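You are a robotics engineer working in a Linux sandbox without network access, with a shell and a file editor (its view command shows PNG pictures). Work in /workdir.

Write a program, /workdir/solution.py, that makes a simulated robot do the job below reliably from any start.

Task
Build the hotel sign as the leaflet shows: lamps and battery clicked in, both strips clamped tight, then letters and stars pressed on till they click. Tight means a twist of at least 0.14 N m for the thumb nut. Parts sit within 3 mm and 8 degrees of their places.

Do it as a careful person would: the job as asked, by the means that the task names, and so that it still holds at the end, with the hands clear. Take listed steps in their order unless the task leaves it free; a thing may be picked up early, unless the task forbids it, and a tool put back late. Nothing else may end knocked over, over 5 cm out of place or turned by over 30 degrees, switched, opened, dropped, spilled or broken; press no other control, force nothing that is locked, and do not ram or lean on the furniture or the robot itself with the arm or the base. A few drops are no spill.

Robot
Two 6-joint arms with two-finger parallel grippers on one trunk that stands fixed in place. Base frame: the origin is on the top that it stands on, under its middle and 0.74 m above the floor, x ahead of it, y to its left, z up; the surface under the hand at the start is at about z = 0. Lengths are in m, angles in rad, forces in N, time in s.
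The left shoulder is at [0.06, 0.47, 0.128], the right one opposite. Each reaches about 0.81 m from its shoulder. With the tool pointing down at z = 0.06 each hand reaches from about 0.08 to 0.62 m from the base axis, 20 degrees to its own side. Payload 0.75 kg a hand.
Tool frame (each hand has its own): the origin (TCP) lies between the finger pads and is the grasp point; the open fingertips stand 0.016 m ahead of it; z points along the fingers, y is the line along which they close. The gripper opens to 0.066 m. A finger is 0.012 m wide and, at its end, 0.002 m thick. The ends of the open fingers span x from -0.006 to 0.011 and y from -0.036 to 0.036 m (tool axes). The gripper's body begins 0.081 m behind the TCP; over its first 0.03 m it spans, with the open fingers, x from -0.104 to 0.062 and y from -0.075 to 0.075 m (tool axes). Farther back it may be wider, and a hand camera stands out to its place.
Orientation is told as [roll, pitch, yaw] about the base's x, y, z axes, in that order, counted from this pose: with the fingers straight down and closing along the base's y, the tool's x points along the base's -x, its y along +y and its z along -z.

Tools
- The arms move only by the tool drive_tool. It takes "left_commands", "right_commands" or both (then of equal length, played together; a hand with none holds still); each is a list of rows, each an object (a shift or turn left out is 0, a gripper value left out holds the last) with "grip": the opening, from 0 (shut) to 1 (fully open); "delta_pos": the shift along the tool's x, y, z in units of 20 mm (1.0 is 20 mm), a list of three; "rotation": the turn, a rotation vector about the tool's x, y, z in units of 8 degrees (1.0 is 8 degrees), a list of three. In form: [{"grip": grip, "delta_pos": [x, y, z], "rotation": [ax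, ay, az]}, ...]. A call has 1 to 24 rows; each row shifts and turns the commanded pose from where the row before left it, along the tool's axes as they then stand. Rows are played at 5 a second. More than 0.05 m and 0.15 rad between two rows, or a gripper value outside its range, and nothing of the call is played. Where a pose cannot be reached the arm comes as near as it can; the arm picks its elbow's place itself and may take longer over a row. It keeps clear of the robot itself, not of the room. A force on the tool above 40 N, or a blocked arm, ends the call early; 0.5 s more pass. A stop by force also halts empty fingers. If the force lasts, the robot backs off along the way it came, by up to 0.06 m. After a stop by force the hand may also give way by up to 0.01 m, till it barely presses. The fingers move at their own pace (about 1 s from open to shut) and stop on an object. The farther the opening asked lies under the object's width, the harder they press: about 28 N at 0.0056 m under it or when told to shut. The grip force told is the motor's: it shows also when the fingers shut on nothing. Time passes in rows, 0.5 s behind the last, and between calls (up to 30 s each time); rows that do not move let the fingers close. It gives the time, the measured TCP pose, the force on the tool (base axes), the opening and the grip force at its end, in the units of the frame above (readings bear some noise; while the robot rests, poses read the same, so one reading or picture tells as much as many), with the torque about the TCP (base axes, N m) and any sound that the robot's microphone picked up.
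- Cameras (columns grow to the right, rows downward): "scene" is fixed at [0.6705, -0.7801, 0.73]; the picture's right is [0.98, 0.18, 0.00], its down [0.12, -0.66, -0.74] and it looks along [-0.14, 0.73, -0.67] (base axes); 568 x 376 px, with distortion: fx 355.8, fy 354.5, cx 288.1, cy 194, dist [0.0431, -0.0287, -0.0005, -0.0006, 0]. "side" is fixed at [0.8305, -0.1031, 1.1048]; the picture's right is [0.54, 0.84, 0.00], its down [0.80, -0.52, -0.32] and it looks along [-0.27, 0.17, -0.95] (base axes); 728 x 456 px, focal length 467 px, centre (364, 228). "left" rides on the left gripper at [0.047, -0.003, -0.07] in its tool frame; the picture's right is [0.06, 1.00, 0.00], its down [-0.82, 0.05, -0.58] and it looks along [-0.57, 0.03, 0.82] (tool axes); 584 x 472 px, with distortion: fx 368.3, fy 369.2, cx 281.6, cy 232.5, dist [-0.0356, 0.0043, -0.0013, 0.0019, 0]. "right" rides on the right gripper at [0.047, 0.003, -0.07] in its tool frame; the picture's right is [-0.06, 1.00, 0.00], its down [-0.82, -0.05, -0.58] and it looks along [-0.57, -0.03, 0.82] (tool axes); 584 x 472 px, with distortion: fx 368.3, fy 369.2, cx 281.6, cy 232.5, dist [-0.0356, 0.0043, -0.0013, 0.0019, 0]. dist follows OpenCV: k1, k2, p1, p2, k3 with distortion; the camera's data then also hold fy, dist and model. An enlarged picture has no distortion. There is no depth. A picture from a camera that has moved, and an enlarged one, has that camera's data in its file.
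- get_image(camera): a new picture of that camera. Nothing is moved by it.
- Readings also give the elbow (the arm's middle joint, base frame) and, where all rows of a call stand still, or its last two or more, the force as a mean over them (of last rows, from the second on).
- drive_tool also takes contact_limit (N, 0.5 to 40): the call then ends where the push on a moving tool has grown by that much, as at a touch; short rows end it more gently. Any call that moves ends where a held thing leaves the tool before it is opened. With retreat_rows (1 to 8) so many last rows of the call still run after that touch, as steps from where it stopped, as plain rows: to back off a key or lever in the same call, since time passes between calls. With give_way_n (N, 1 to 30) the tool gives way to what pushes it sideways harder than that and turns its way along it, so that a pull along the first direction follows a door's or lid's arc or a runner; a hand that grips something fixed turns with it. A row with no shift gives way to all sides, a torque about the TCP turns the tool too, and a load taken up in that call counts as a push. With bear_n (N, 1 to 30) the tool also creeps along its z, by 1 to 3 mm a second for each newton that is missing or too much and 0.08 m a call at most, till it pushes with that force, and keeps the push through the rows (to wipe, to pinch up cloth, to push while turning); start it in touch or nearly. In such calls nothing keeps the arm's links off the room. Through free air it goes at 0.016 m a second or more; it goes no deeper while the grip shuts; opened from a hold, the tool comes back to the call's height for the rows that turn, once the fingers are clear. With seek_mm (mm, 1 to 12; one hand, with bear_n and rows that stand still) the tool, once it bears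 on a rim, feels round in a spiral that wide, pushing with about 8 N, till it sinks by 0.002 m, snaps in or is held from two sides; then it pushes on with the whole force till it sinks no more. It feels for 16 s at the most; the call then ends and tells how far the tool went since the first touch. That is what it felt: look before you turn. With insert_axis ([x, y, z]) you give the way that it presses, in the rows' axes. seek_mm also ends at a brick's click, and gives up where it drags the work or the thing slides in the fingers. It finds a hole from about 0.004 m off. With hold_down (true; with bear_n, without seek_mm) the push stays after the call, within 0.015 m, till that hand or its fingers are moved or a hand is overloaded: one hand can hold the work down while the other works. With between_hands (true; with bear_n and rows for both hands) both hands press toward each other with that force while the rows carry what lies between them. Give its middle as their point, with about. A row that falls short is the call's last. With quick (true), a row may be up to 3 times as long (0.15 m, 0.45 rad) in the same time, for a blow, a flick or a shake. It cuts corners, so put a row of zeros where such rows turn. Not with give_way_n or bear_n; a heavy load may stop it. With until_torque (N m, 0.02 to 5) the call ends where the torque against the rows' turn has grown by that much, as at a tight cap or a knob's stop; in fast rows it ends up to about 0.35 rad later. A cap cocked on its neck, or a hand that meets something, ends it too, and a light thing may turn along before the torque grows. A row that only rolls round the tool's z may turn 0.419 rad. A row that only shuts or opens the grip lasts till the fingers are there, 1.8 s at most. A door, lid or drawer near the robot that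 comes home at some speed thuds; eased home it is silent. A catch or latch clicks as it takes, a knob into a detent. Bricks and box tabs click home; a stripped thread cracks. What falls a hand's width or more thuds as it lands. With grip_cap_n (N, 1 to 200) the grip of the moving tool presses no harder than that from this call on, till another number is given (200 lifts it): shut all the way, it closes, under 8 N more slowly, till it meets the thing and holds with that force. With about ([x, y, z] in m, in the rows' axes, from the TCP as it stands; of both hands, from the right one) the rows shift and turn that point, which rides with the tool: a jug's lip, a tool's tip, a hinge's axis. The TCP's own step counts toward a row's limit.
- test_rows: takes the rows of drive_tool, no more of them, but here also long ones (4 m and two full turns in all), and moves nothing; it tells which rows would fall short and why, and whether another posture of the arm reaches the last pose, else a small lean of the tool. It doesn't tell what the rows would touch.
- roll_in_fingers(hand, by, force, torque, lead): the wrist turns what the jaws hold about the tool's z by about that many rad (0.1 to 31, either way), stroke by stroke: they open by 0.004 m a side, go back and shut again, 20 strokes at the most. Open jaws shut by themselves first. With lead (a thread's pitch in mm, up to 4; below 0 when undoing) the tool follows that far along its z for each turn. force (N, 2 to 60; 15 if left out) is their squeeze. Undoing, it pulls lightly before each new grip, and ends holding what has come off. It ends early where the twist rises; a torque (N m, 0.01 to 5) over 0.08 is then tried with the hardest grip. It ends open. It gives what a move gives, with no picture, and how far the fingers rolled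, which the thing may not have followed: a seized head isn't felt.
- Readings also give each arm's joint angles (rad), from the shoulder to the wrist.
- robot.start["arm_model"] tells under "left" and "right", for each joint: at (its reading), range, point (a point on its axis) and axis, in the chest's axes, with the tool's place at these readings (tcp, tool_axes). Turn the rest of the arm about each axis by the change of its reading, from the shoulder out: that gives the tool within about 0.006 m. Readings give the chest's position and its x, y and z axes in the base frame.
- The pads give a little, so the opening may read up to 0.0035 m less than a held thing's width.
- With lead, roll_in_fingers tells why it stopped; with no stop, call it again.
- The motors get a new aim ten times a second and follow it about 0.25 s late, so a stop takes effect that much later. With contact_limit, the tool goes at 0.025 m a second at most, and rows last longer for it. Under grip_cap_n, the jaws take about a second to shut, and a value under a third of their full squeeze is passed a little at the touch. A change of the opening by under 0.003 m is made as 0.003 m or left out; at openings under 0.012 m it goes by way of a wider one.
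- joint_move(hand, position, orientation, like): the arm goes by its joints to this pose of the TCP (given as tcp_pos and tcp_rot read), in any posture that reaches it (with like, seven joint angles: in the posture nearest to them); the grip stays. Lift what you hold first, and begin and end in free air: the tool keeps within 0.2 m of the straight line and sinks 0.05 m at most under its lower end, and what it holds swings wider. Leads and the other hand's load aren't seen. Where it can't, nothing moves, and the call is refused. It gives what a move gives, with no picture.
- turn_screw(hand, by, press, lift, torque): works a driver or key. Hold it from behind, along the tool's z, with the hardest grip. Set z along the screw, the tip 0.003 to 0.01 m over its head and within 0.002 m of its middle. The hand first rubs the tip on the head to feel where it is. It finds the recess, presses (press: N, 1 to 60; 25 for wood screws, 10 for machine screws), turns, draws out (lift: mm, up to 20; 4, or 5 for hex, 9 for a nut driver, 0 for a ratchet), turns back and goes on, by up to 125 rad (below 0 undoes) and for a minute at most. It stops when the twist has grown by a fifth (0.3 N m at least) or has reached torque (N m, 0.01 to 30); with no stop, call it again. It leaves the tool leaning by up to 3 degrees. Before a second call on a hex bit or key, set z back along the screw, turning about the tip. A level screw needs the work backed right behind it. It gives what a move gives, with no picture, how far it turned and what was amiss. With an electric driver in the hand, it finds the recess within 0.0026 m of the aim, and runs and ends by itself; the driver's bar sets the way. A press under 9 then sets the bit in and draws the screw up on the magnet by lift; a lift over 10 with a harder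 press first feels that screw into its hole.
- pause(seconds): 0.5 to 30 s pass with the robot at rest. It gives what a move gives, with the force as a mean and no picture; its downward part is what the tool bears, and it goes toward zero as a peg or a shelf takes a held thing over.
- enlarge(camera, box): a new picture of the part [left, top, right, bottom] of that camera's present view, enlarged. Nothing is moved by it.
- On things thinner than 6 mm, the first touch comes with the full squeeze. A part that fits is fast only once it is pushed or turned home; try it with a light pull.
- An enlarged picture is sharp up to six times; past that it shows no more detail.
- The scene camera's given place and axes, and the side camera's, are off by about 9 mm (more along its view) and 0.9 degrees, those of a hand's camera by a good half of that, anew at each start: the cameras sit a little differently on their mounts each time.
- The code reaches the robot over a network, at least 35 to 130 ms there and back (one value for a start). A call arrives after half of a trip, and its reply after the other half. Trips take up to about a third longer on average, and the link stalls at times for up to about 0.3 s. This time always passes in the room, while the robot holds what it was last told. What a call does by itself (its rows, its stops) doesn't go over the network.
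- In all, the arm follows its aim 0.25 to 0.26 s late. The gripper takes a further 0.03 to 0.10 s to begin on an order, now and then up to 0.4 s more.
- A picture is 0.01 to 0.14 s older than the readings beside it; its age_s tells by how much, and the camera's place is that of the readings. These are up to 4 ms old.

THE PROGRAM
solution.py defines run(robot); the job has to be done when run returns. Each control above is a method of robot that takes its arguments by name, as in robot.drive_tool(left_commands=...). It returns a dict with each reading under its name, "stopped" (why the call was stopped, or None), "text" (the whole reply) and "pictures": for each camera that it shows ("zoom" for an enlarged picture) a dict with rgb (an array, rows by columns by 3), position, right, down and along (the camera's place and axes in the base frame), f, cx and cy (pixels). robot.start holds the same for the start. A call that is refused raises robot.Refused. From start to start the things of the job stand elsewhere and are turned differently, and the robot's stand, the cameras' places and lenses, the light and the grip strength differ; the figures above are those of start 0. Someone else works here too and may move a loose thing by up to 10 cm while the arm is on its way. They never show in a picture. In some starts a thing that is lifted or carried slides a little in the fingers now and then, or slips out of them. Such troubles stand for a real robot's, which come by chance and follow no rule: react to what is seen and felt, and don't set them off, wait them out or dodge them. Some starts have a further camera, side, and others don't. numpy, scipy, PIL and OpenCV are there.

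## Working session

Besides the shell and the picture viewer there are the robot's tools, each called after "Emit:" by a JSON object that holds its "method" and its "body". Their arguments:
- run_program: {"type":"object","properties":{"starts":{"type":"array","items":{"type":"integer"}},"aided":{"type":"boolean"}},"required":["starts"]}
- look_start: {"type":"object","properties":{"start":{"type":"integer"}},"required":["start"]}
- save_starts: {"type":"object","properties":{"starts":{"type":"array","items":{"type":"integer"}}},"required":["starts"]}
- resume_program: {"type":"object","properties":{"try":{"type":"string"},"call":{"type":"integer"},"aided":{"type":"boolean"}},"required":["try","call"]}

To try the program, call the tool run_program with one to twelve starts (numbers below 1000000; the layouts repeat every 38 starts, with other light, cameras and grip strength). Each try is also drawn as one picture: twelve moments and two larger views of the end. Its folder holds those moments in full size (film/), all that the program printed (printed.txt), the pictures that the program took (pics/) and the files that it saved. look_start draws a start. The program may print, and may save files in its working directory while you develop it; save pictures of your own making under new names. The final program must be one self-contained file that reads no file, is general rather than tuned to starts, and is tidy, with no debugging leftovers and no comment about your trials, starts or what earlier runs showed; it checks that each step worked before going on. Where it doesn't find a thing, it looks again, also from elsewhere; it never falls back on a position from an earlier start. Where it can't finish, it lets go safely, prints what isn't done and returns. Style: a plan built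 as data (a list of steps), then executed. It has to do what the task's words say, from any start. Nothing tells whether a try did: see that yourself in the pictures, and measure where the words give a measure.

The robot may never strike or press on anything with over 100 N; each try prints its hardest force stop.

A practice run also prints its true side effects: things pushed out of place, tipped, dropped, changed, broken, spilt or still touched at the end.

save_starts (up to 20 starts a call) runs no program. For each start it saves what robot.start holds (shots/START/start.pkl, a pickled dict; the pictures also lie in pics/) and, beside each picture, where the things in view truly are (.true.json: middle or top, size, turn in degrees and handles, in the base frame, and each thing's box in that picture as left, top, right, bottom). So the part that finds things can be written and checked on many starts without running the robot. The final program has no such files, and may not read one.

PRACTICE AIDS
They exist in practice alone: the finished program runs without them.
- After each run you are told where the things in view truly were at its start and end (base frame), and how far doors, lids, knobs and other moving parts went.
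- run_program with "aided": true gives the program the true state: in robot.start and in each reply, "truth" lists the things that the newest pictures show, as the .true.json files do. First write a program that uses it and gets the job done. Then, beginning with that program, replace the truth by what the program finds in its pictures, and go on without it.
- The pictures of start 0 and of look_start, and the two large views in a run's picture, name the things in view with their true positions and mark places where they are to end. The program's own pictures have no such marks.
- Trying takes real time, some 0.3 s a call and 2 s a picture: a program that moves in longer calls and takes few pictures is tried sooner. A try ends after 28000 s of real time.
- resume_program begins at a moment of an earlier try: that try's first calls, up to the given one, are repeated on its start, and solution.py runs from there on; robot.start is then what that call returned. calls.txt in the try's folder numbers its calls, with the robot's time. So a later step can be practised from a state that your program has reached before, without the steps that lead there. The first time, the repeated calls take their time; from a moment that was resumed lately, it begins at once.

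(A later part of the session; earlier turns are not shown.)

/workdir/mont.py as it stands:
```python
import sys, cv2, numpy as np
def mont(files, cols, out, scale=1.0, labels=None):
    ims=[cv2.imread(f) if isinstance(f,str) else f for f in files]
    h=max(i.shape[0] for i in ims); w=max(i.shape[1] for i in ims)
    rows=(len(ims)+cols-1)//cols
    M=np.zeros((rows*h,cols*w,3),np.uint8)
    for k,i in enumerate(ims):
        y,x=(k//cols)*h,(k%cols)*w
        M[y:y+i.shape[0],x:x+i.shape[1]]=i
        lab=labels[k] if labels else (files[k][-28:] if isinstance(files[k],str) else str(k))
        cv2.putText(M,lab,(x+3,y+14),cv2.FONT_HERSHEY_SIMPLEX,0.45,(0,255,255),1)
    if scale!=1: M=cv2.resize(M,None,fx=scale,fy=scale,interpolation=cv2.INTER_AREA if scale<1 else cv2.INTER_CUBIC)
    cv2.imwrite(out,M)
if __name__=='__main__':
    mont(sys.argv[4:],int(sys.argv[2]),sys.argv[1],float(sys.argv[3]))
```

```bash
cd /workdir && R=runs/026_start8; sed -n 1040,1075p $R/log.txt | cut -c1-200; python3 mont.py tmp/o.png 3 0.8 $R/v326_*.jpg $R/v328_*.jpg $R/v332_*.jpg $R/v333_*.jpg $R/v334_*.jpg $R/v391_*.jpg
```

```text
     r glide #976 t 1331.3 tip [477.6 -52.6  57.1] dq [   7   77    6   -5 -124    2] lag [  3  -9   6  -1 -12   5] F [ 0.3 -0.6  2. ] Mz 0.07 w 31.0 26.8  
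  sight 0.86 rel [ 1.9 -1.8 25.8 -0.4 -0.4 -0.1] K [ 0.7  3.2 20.2] case 0.74 [445.1   6.9  -0.1 -91.8   0.2] v310
     r glide #978 t 1332.8 tip [476.1 -51.6  46.4] dq [  1  15  15  12 -28 -11] lag [ 2 -6  4  7 -9 -6] F [1.5 1.  2.5] Mz -0.02 w 31.0 26.9  
  sight 0.85 rel [-1.  -1.  13.2 -0.5  0.   0.2] K [ 0.7  3.2 20.1] case 0.73 [446.    6.8   0.1 -91.8   0.2] v311
     r inch #980 t 1334.6 tip [477.  -50.5  43.8] dq [  0   0  12   5 -25  -5] lag [  0 -27   0   2  -3   0] F [5.  4.4 0.9] Mz 0.04 w 31.0 26.6  
  sight 0.86 rel [-0.9  0.1 10.2  0.6 -0.2 -0.2] K [ 0.7  3.2 20.1] case 0.73 [446.3   6.9   0.1 -91.8   0.3] v312
     r inch #982 t 1336.3 tip [477.8 -52.2  41.6] dq [  0   0   6 -11  -8  -7] lag [  0 -27  -6   4   3   0] F [5.7 6.  0.7] Mz 0.02 w 31.0 27.1  
  sight 0.84 rel [ 0.9 -1.   8.8  0.8 -1.3  0.2] K [ 0.6  3.3 20.3] case 0.73 [446.1   6.9  -0.1 -91.8   0.2] v313
     r inch #984 t 1338.0 tip [476.4 -51.4  44. ] dq [ 0 -1 -7  7 14  4] lag [  0 -26 -17   3   5   5] F [-3.7 -3.3 -3.7] Mz 0.03 w 31.0 27.2  
  sight 0.79 rel [-0.2 -0.3 11.1  0.6 -1.   0.3] K [ 0.6  3.3 20.3] case 0.73 [445.6   6.7  -0.  -91.8   0. ] v314
     r inch #986 t 1339.9 tip [477.1 -51.2  41.6] dq [  0  -9  33   7 -49 -13] lag [  0 -18  -5   4  -1  -1] F [4.8 2.7 6.5] Mz -0.02 w 31.0 26.8  
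  sight 0.81 rel [-0.1  0.2  7.6  2.1 -1.8  0.1] K [ 0.6  3.4 20.4] case 0.74 [446.1   6.5   0.1 -91.9   0.3] v315
     r bear #988 t 1342.4 tip [476.9 -50.6  42. ] dq [  2  -4   7  -3 -11   2] lag [-2 11  1 -3 15 -2] F [ 3.9  4.2 12.4] Mz 0.0 w 31.0 26.9  
     r bear #989 t 1344.0 tip [476.6 -50.2  42. ] dq [  0   2  -4   2   5 -10] lag [ -1  29   2 -11  22  10] F [-1.2 -0.9 12.9] Mz -0.03 w 31.0 26.9  
     r bear #990 t 1345.9 tip [475.6 -50.4  40.4] dq [  4   2  -1 -13   4   7] lag [ -3  55  10 -10  31  10] F [-1.5 -0.3 20.7] Mz -0.05 w 31.0 27.7  
     r bear #991 t 1348.1 tip [476.1 -50.6  41.4] dq [-4 -4  7 14 -9 -4] lag [  1 -13  -5  -1   7   8] F [6.1 6.  7.4] Mz 0.03 w 31.0 26.9  
  sight 0.76 rel [-0.2 -0.   7.8  1.6 -2.2  0.6] K [ 0.6  3.4 20.3] case 0.74 [445.4   7.2   0.  -91.9   0.2] v316
     r inch #993 t 1349.9 tip [475.1 -52.6  41.2] dq [ 0  0 -4 -8 16  4] lag [  0 -27 -22  -1  12   9] F [-0.3 -1.4 -3.2] Mz -0.04 w 31.0 26.8  
  sight 0.82 rel [-0.9 -2.4  7.7  0.5 -2.2  0.7] K [ 0.5  3.3 20.3] case 0.74 [445.6   7.4   0.  -91.9   0. ] v317
     r inch #995 t 1351.7 tip [476.3 -49.7  46.3] dq [  0   0 -16   7  10  10] lag [  0 -27 -13  -3   2   8] F [-3.8 -3.2 -2.7] Mz 0.01 w 31.0 26.9  
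  sight 0.85 rel [-0.6  0.5 13.   1.3 -2.  -0. ] K [ 0.5  3.4 20.4] case 0.73 [445.6   7.4   0.  -91.9   0.1] v318
     r inch #997 t 1353.4 tip [476.7 -50.5  46.2] dq [ 0  0 -1 -6  2  0] lag [  0 -27 -12  -3   1   6] F [-3.8 -3.9 -2.6] Mz 0.0 w 31.0 27.3  
  sight 0.84 rel [ 0.3  0.2 13.6  1.3 -2.6  0.1] K [ 0.5  3.4 20.4] case 0.74 [445.6   7.3  -0.1 -91.9   0. ] v319
     r inch #999 t 1355.2 tip [476.6 -50.4  41.7] dq [  0 -10  45  14 -64 -14] lag [  0 -17  -3   1  -4  -3] F [3.3 4.  7.4] Mz 0.03 w 31.0 27.0  
  sight 0.77 rel [ 0.3  0.2  8.2  2.3 -3.1 -0. ] K [ 0.6  3.5 20.3] case 0.75 [445.4   7.3   0.  -91.9   0.1] v320
     r bear #1001 t 1357.5 tip [476.6 -50.2  41.2] dq [  0   0   2   2  -4 -10] lag [ 0  7  6 -8  9 10] F [ 2.9  3.1 11.6] Mz 0.05 w 31.0 26.7  
     r bear #1002 t 1359.1 tip [476.6 -50.2  41.2] dq [0 0 0 0 0 0] lag [  1  28  10 -16  14  16] F [ 0.8  1.2 15.2] Mz -0.04 w 31.0 27.2  
     r bear #1003 t 1360.8 tip [476.7 -50.5  40.9] dq [  2   0   0 -10   0   7] lag [  0  51  16 -16  22  14] F [ 2.3  3.  25.6] Mz -0.02 w 31.0 27.2  
     r bear #1004 t 1363.0 tip [476.9 -50.5  41.1] dq [-2  0  0  7  0  0] lag [  0 -15  -2   1   3   2] F [0.9 0.9 3.5] Mz 0.04 w 31.0 27.3  
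  sight 0.84 rel [ 0.3  0.2  8.   2.4 -3.5  0.2] K [ 0.6  3.5 20.2] case 0.75 [445.9   7.4  -0.  -92.    0.2] v321
     r inch #1006 t 1364.7 tip [475.2 -51.1  43.6] dq [  0   0 -14  -2  30   7] lag [  0 -27  -9  -5  -3   4] F [ 0.6  1.2 -1.4] Mz 0.07 w 31.0 27.1  
  sight 0.81 rel [-1.1 -0.6 11.1  1.4 -2.8  0.2] K [ 0.6  3.5 20.2] case 0.75 [445.6   7.1  -0.1 -92.    0. ] v322
     r glide #1008 t 1366.5 tip [475.6 -52.3  58.1] dq [-12   7 -73  16 113   7] lag [ -3  -1 -24   7  13   4] F [-7.7 -7.8 -0.1] Mz 0.03 w 31.0 27.0  
  sight 0.85 rel [ 0.4 -1.2 26.8 -0.1 -0.3 -0.1] K [ 0.5  3.4 20.2] case 0.73 [445.    7.   -0.1 -92.    0.1] v323
     r glide #1010 t 1368.1 tip [476.  -53.5  44.2] dq [ -4  16  24  15 -36 -18] lag [ 0 -1 -9  0  3  1] F [0.5 1.9 2.8] Mz 0.03 w 31.0 27.4  
  sight 0.81 rel [-0.1 -2.6 10.3 -0.1  0.2 -0.1] K [ 0.5  3.4 20.3] case 0.73 [445.7   7.1   0.2 -91.9   0. ] v324
```

View /workdir/tmp/o.png

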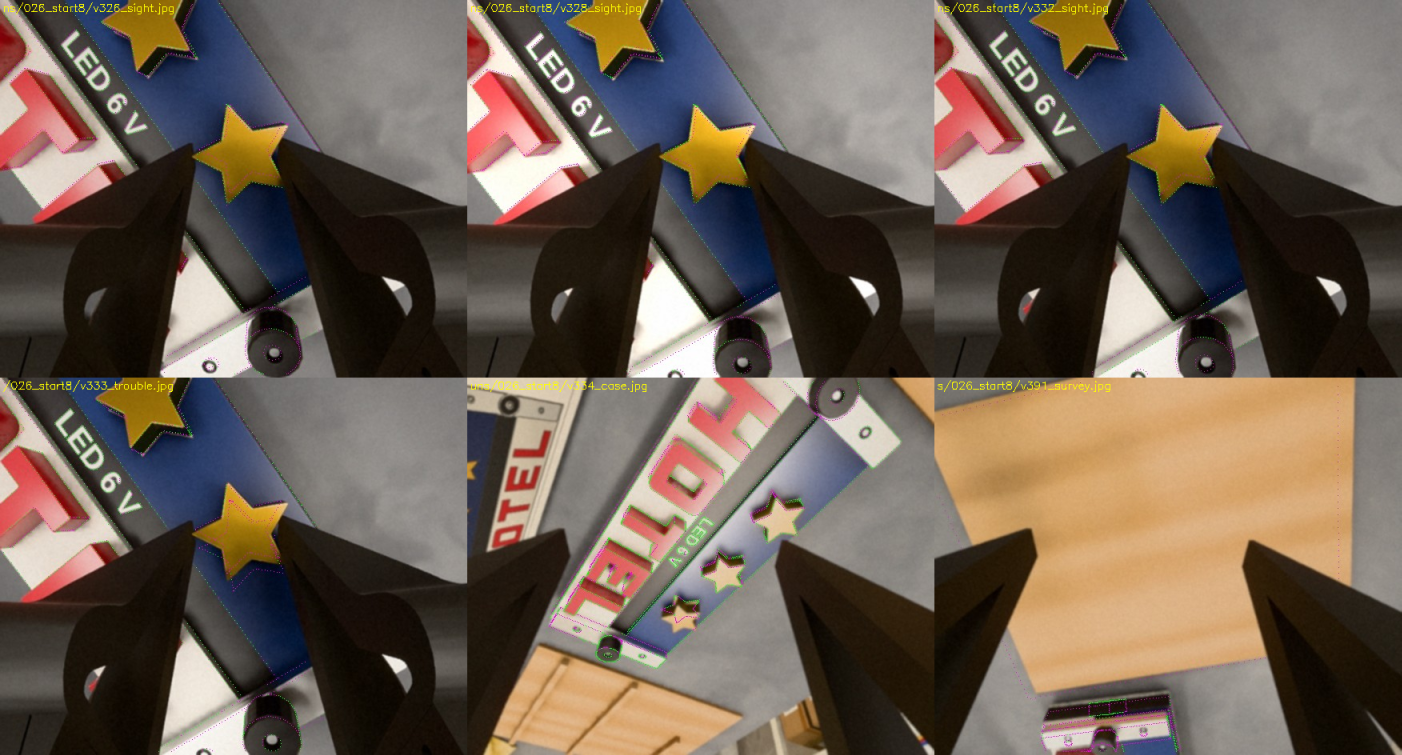

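```bash
cd /workdir && R=runs/026_start8; python3 -c "
import cv2,glob
a=cv2.imread(glob.glob('$R/v328_*.jpg')[0]); b=cv2.imread(glob.glob('$R/v334_*.jpg')[0])
a=cv2.resize(a[:,:420],None,fx=2,fy=2,interpolation=cv2.INTER_CUBIC); b=cv2.resize(b[110:346,150:360],None,fx=4,fy=4,interpolation=cv2.INTER_CUBIC)
cv2.imwrite('tmp/o.png',cv2.hconcat([a,b]))"; cat src/d_models.py; grep -n "KEPT" $R/log.txt
```

```text
# ---------------------------------------------------------------- the kit (mm; z = 0 is a thing's underside)

FLOOR, RIM, STRIP, BAR = 6.2, 22, 5, 8
ROW, END = 35, 131
LAMP_PLACES = ((-76, -ROW), (0, -ROW), (76, -ROW), (-30, ROW))
BATTERY_PLACE = (62, ROW)
LETTER_X = dict(zip("HOTEL", (-92, -46, 0, 46, 92)))
STAR_X = (-60, 0, 60)
OUTLINES = {
    "H": [(-17, -20), (-7, -20), (-7, -4.5), (7, -4.5), (7, -20), (17, -20),
          (17, 20), (7, 20), (7, 4.5), (-7, 4.5), (-7, 20), (-17, 20)],
    "O": box(-17, 17, -20, 20, 6),
    "T": [(-5, -20), (5, -20), (5, 10), (17, 10), (17, 20), (-17, 20), (-17, 10), (-5, 10)],
    "E": [(-17, -20), (17, -20), (17, -11), (-7, -11), (-7, -4.5), (12, -4.5),
          (12, 4.5), (-7, 4.5), (-7, 11), (17, 11), (17, 20), (-17, 20)],
    "L": [(-17, -20), (17, -20), (17, -10), (-7, -10), (-7, 20), (-17, 20)],
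}
PINS = {
    "letter strip": [(x, y, 2.5) for x, y in ((-104, 0), (-80, 0), (-58, 0), (-34, 0), (0, 15), (0, -13),
                                              (34, 12), (34, -12), (80, 12), (101, -15))],
    "star strip": [(x, 0, 4) for x in STAR_X],
}
O_HOLE = box(-7, 7, -11, 11)[::-1]
LETTERING = (
    [(-25.7, -5), (-18, -5), (-18, -3), (-23.1, -3), (-23.1, 5), (-25.7, 5)],
    [(-17.2, -5), (-9, -5), (-9, -3), (-14.7, -3), (-14.7, -0.8), (-9.5, -0.8), (-9.5, 1), (-14.7, 1),
     (-14.7, 3), (-9.1, 3), (-9.1, 5), (-17.2, 5)],
    [(-8, -5), (-3, -5), (-0.3, -3.7), (1, -1.2), (1, 1.2), (-0.3, 3.7), (-3, 5), (-8, 5)],
    [(-5.5, 3), (-3.2, 2.9), (-1.7, 1.2), (-1.7, -1.2), (-3.2, -2.9), (-5.5, -3)],
    [(9, -5.2), (11.5, -4.3), (12.6, -1.8), (11.6, 0.9), (8, 1.8), (12, 2.8), (9.3, 5.1), (6.4, 3.8),
     (5.2, 0), (6.3, -4)],
    [(20, -5), (22.7, -5), (26.1, 5), (23.6, 5), (21.4, -2.6), (19.1, 5), (16.6, 5)],
)


def case_shape():
    s = Shape(3).prism(box(-142, 142, -61, 61), 6, RIM, DARK, crease=0.2, foot=0.5, weight=0.4)
    for side in (-1, 1):
        channel = box(-121, 121, ROW * side - 22, ROW * side + 22)
        s.prism(channel[::-1], FLOOR, RIM, DARK, crease=0.3, foot=0).mark(channel, FLOOR, LIGHT)
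        for y in (ROW * side - 6, ROW * side + 6):
            s.mark(box(-118, 118, y - 1.5, y + 1.5), FLOOR, ORANGE)
    for (x, y), half in [(p, 12) for p in LAMP_PLACES] + [(BATTERY_PLACE, 19)]:
        for k in (-half, half):
            s.prism(ring(x + k, y, 2.5, 10), FLOOR, FLOOR + 6, DARK, crease=0, step=1)
    for outline in LETTERING:
        s.mark(outline, RIM, LIGHT, step=1)
    for x in (-END, END):
        s.prism(ring(x, 0, 2.9, 10), RIM, 46.5, LIGHT, step=1.5)
        for y in (-ROW, ROW):
            s.prism(ring(x, y, 2.5, 10), RIM, 35, ANY, weight=0.5, step=1.5)
    return s


def letter_shape(letter):
    s = Shape(1.2, bevel=0.24 * (letter != "O")).prism(OUTLINES[letter], 0, 14, RED)
    return s.prism(O_HOLE, 0, 14, RED) if letter == "O" else s


def lamp_shape(colour):
    s = Shape(1.2).prism(box(-21, 21, -9, 9, 3), 0, 12.7, colour).sockets([(-12, 0, 2.4), (12, 0, 2.4)])
    for x in (-13, 0, 13):
        s.prism(ring(x, 0, 3.8, 16), 12.7, 13.3, YELLOW, crease=0)
    return s


def battery_shape():
    s = Shape(1.2).prism(box(-28, 28, -14, 14, 3), 0, 15, (-0.55, 0, 0.85))
    for row in s.rows:
        row[12:15] *= abs(row[0]) > 8.2 * MM
    for k in (-1, 1):
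        s.edge((8.2 * k, -14, 15), (8.2 * k, 14, 15), UP, (-k, 0, 0), BLUE, printed=True)
    return s.sockets([(-19, 0, 2.4), (19, 0, 2.4)])


def bar_shape(colour, hole):
    s = Shape(1.5).prism(box(-10, 10, -58, 58), 0, BAR, colour)
    for y in (-ROW, 0, ROW):
        s.mark(ring(0, y, 3.5, 16), BAR, hole)
    return s


def strip_shape(colour, hole):
    s = Shape(2).prism(box(-141, 141, -25, 25), 0, STRIP, colour)
    for x in (-END, END):
        s.mark(ring(x, 0, 3.4, 16), STRIP, hole)
    return s


def letter_strip_shape():
    s = strip_shape(WHITE, DARK).mark(O_HOLE + (LETTER_X["O"], 0), STRIP, PINK, step=1.5)
    for letter, x in LETTER_X.items():
        outline = box(-17, 17, -20, 20) if letter == "O" else np.array(OUTLINES[letter])
        s.mark(outline + (x, 0), STRIP, PINK, step=1.5)
    return s


def star_strip_shape():
    s = strip_shape(BLUE, ANY)
    for x in STAR_X:
        s.mark(ring(x, 0, 19.8, 10, 9.8), STRIP, (0.8, 0.5, -0.3), step=1.2)
    return s


def board_shape(rails=()):
    s = Shape(5).prism(box(-150, 150, -125, 125), 0, 6, (0.8, 0.1, -0.9), crease=0, foot=0.3)
    for x, y in rails:
        s.solid(box(x - 5, x + 5, -120, y), 16)
    return s


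def leaflet_shape():
    """The card in its own plane: its rim and its two large pictures of the sign."""
    s, middle, scale = Shape(3).solid(box(0, 1, 0, 1), 0), np.array([101.4, 46.4]), 0.568
    s.mark(box(-210, 210, 0, 297), 0, LIGHT, step=6).mark(box(33, 168.7, 40.4, 78.8), 0, DARK)
    s.mark([(-161, 62), (-47, 41.7), (-35.5, 62.5), (-153, 82.2)], 0, DARK)
    s.edge((-174.4, 38.4, 0), (-44.5, 13.4, 0), UP, (-0.19, -0.98, 0), DARK, printed=True)
    for letter, x in LETTER_X.items():
        s.mark(middle + scale * (np.array(OUTLINES[letter]) + (x, -ROW)), 0, (0, -0.7, -0.7), weight=0.3)
    for x in STAR_X:
        s.mark(middle + scale * ring(x, ROW, 20, 10, 10), 0, ORANGE, weight=0.3)
    return s


def finger_shape(opening):
    """The edges of the two fingers in the tool's frame; the opening is in mm."""
    s = Shape(1).solid(box(0, 1, 0, 1), -1000)
    for k in (-1, 1):
        front, back, heel, ridge = ((x, k * (opening / 2 + y), z) for x, y, z in FINGER)
        s.edge(front, back, -UP, (0, -k, 0), DARK, printed=True, step=0.7)
        s.edge(back, heel, -UP, (0, -k, 0), DARK, printed=True)
        s.edge(front, ridge, -UP, (1, 0, 0), DARK, printed=True)
    return s.done()


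RAILED = ("letter strip", "star strip", "bar")
TRAY = board_shape(((-110, 120), (-25, 120), (100, 20))).done()
FINGER = ((9.2, 0, 15.5), (-1.1, 0, 15.5), (-15, 3.65, -25), (15.1, 14.1, -15))
TIP = np.array([4.0, 0, 15.5]) * MM
SHAPES = {
    "case": case_shape().done(),
    "leaflet": leaflet_shape().done(),
    "board": board_shape().done(),
    "lamp": lamp_shape(WHITE).done(),
    "battery": battery_shape().done(),
    "letter strip": letter_strip_shape().done(),
    "star strip": star_strip_shape().done(),
    "bar": bar_shape(WHITE, DARK).done(),
    "nut": Shape(1).prism(ring(0, 0, 10.9, 24), 0, 14, DARK).mark(ring(0, 0, 3.5, 16), 14, ANY).done(),
    "star": Shape(1.2, bevel=0.33).prism(ring(0, 0, 19, 10, 9.5), 0, 12, ANY, crease=1).done(),
    **{letter: letter_shape(letter).done() for letter in OUTLINES},
}

# Bars and lamps are bright while they lie, but may look dark under the gripper.
HANDLED = {**SHAPES, "bar": bar_shape(ANY, ANY).done(), "lamp": lamp_shape(ANY).done()}
100:  KEPT lamp [-76.  -35.    6.2   0.    0. ] v032
129:  KEPT lamp [  0.  -35.    6.2 180.    0. ] v041
161:  KEPT lamp [ 76.  -35.    6.2 180.    0. ] v051
269:  KEPT lamp [-30.   35.    6.2   0.    0. ] v075
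320:  KEPT battery [ 62.   35.    6.2 180.    0. ] v087
352:  KEPT letter strip [  0.  -35.3  22.    0.    0. ] v100
386:  KEPT star strip [-0.6 34.9 22.   0.2  0. ] v114
437:  KEPT bar [-131.2   -0.3   27.     0.1    0. ] v128
488:  KEPT bar [131.9   0.7  27.    0.1   0. ] v149
553:  KEPT nut [-131.     0.    38.5 -120.     0. ] v168
648:  KEPT nut [131.    0.   41.5  60.    0. ] v197
765:  KEPT H [-92. -35.  27.   0.   0.] v227
818:  KEPT O [-46. -35.  27. 180.   0.] v242
867:  KEPT T [  0. -35.  27.   0.   0.] v260
903:  KEPT E [ 46. -35.  27.   0.   0.] v271
933:  KEPT L [ 92. -35.  27.   0.   0.] v280
965:  KEPT star [-60.  35.  27.  72.   0.] v290
1001:  KEPT star [ 0. 35. 27. 72.  0.] v301
```

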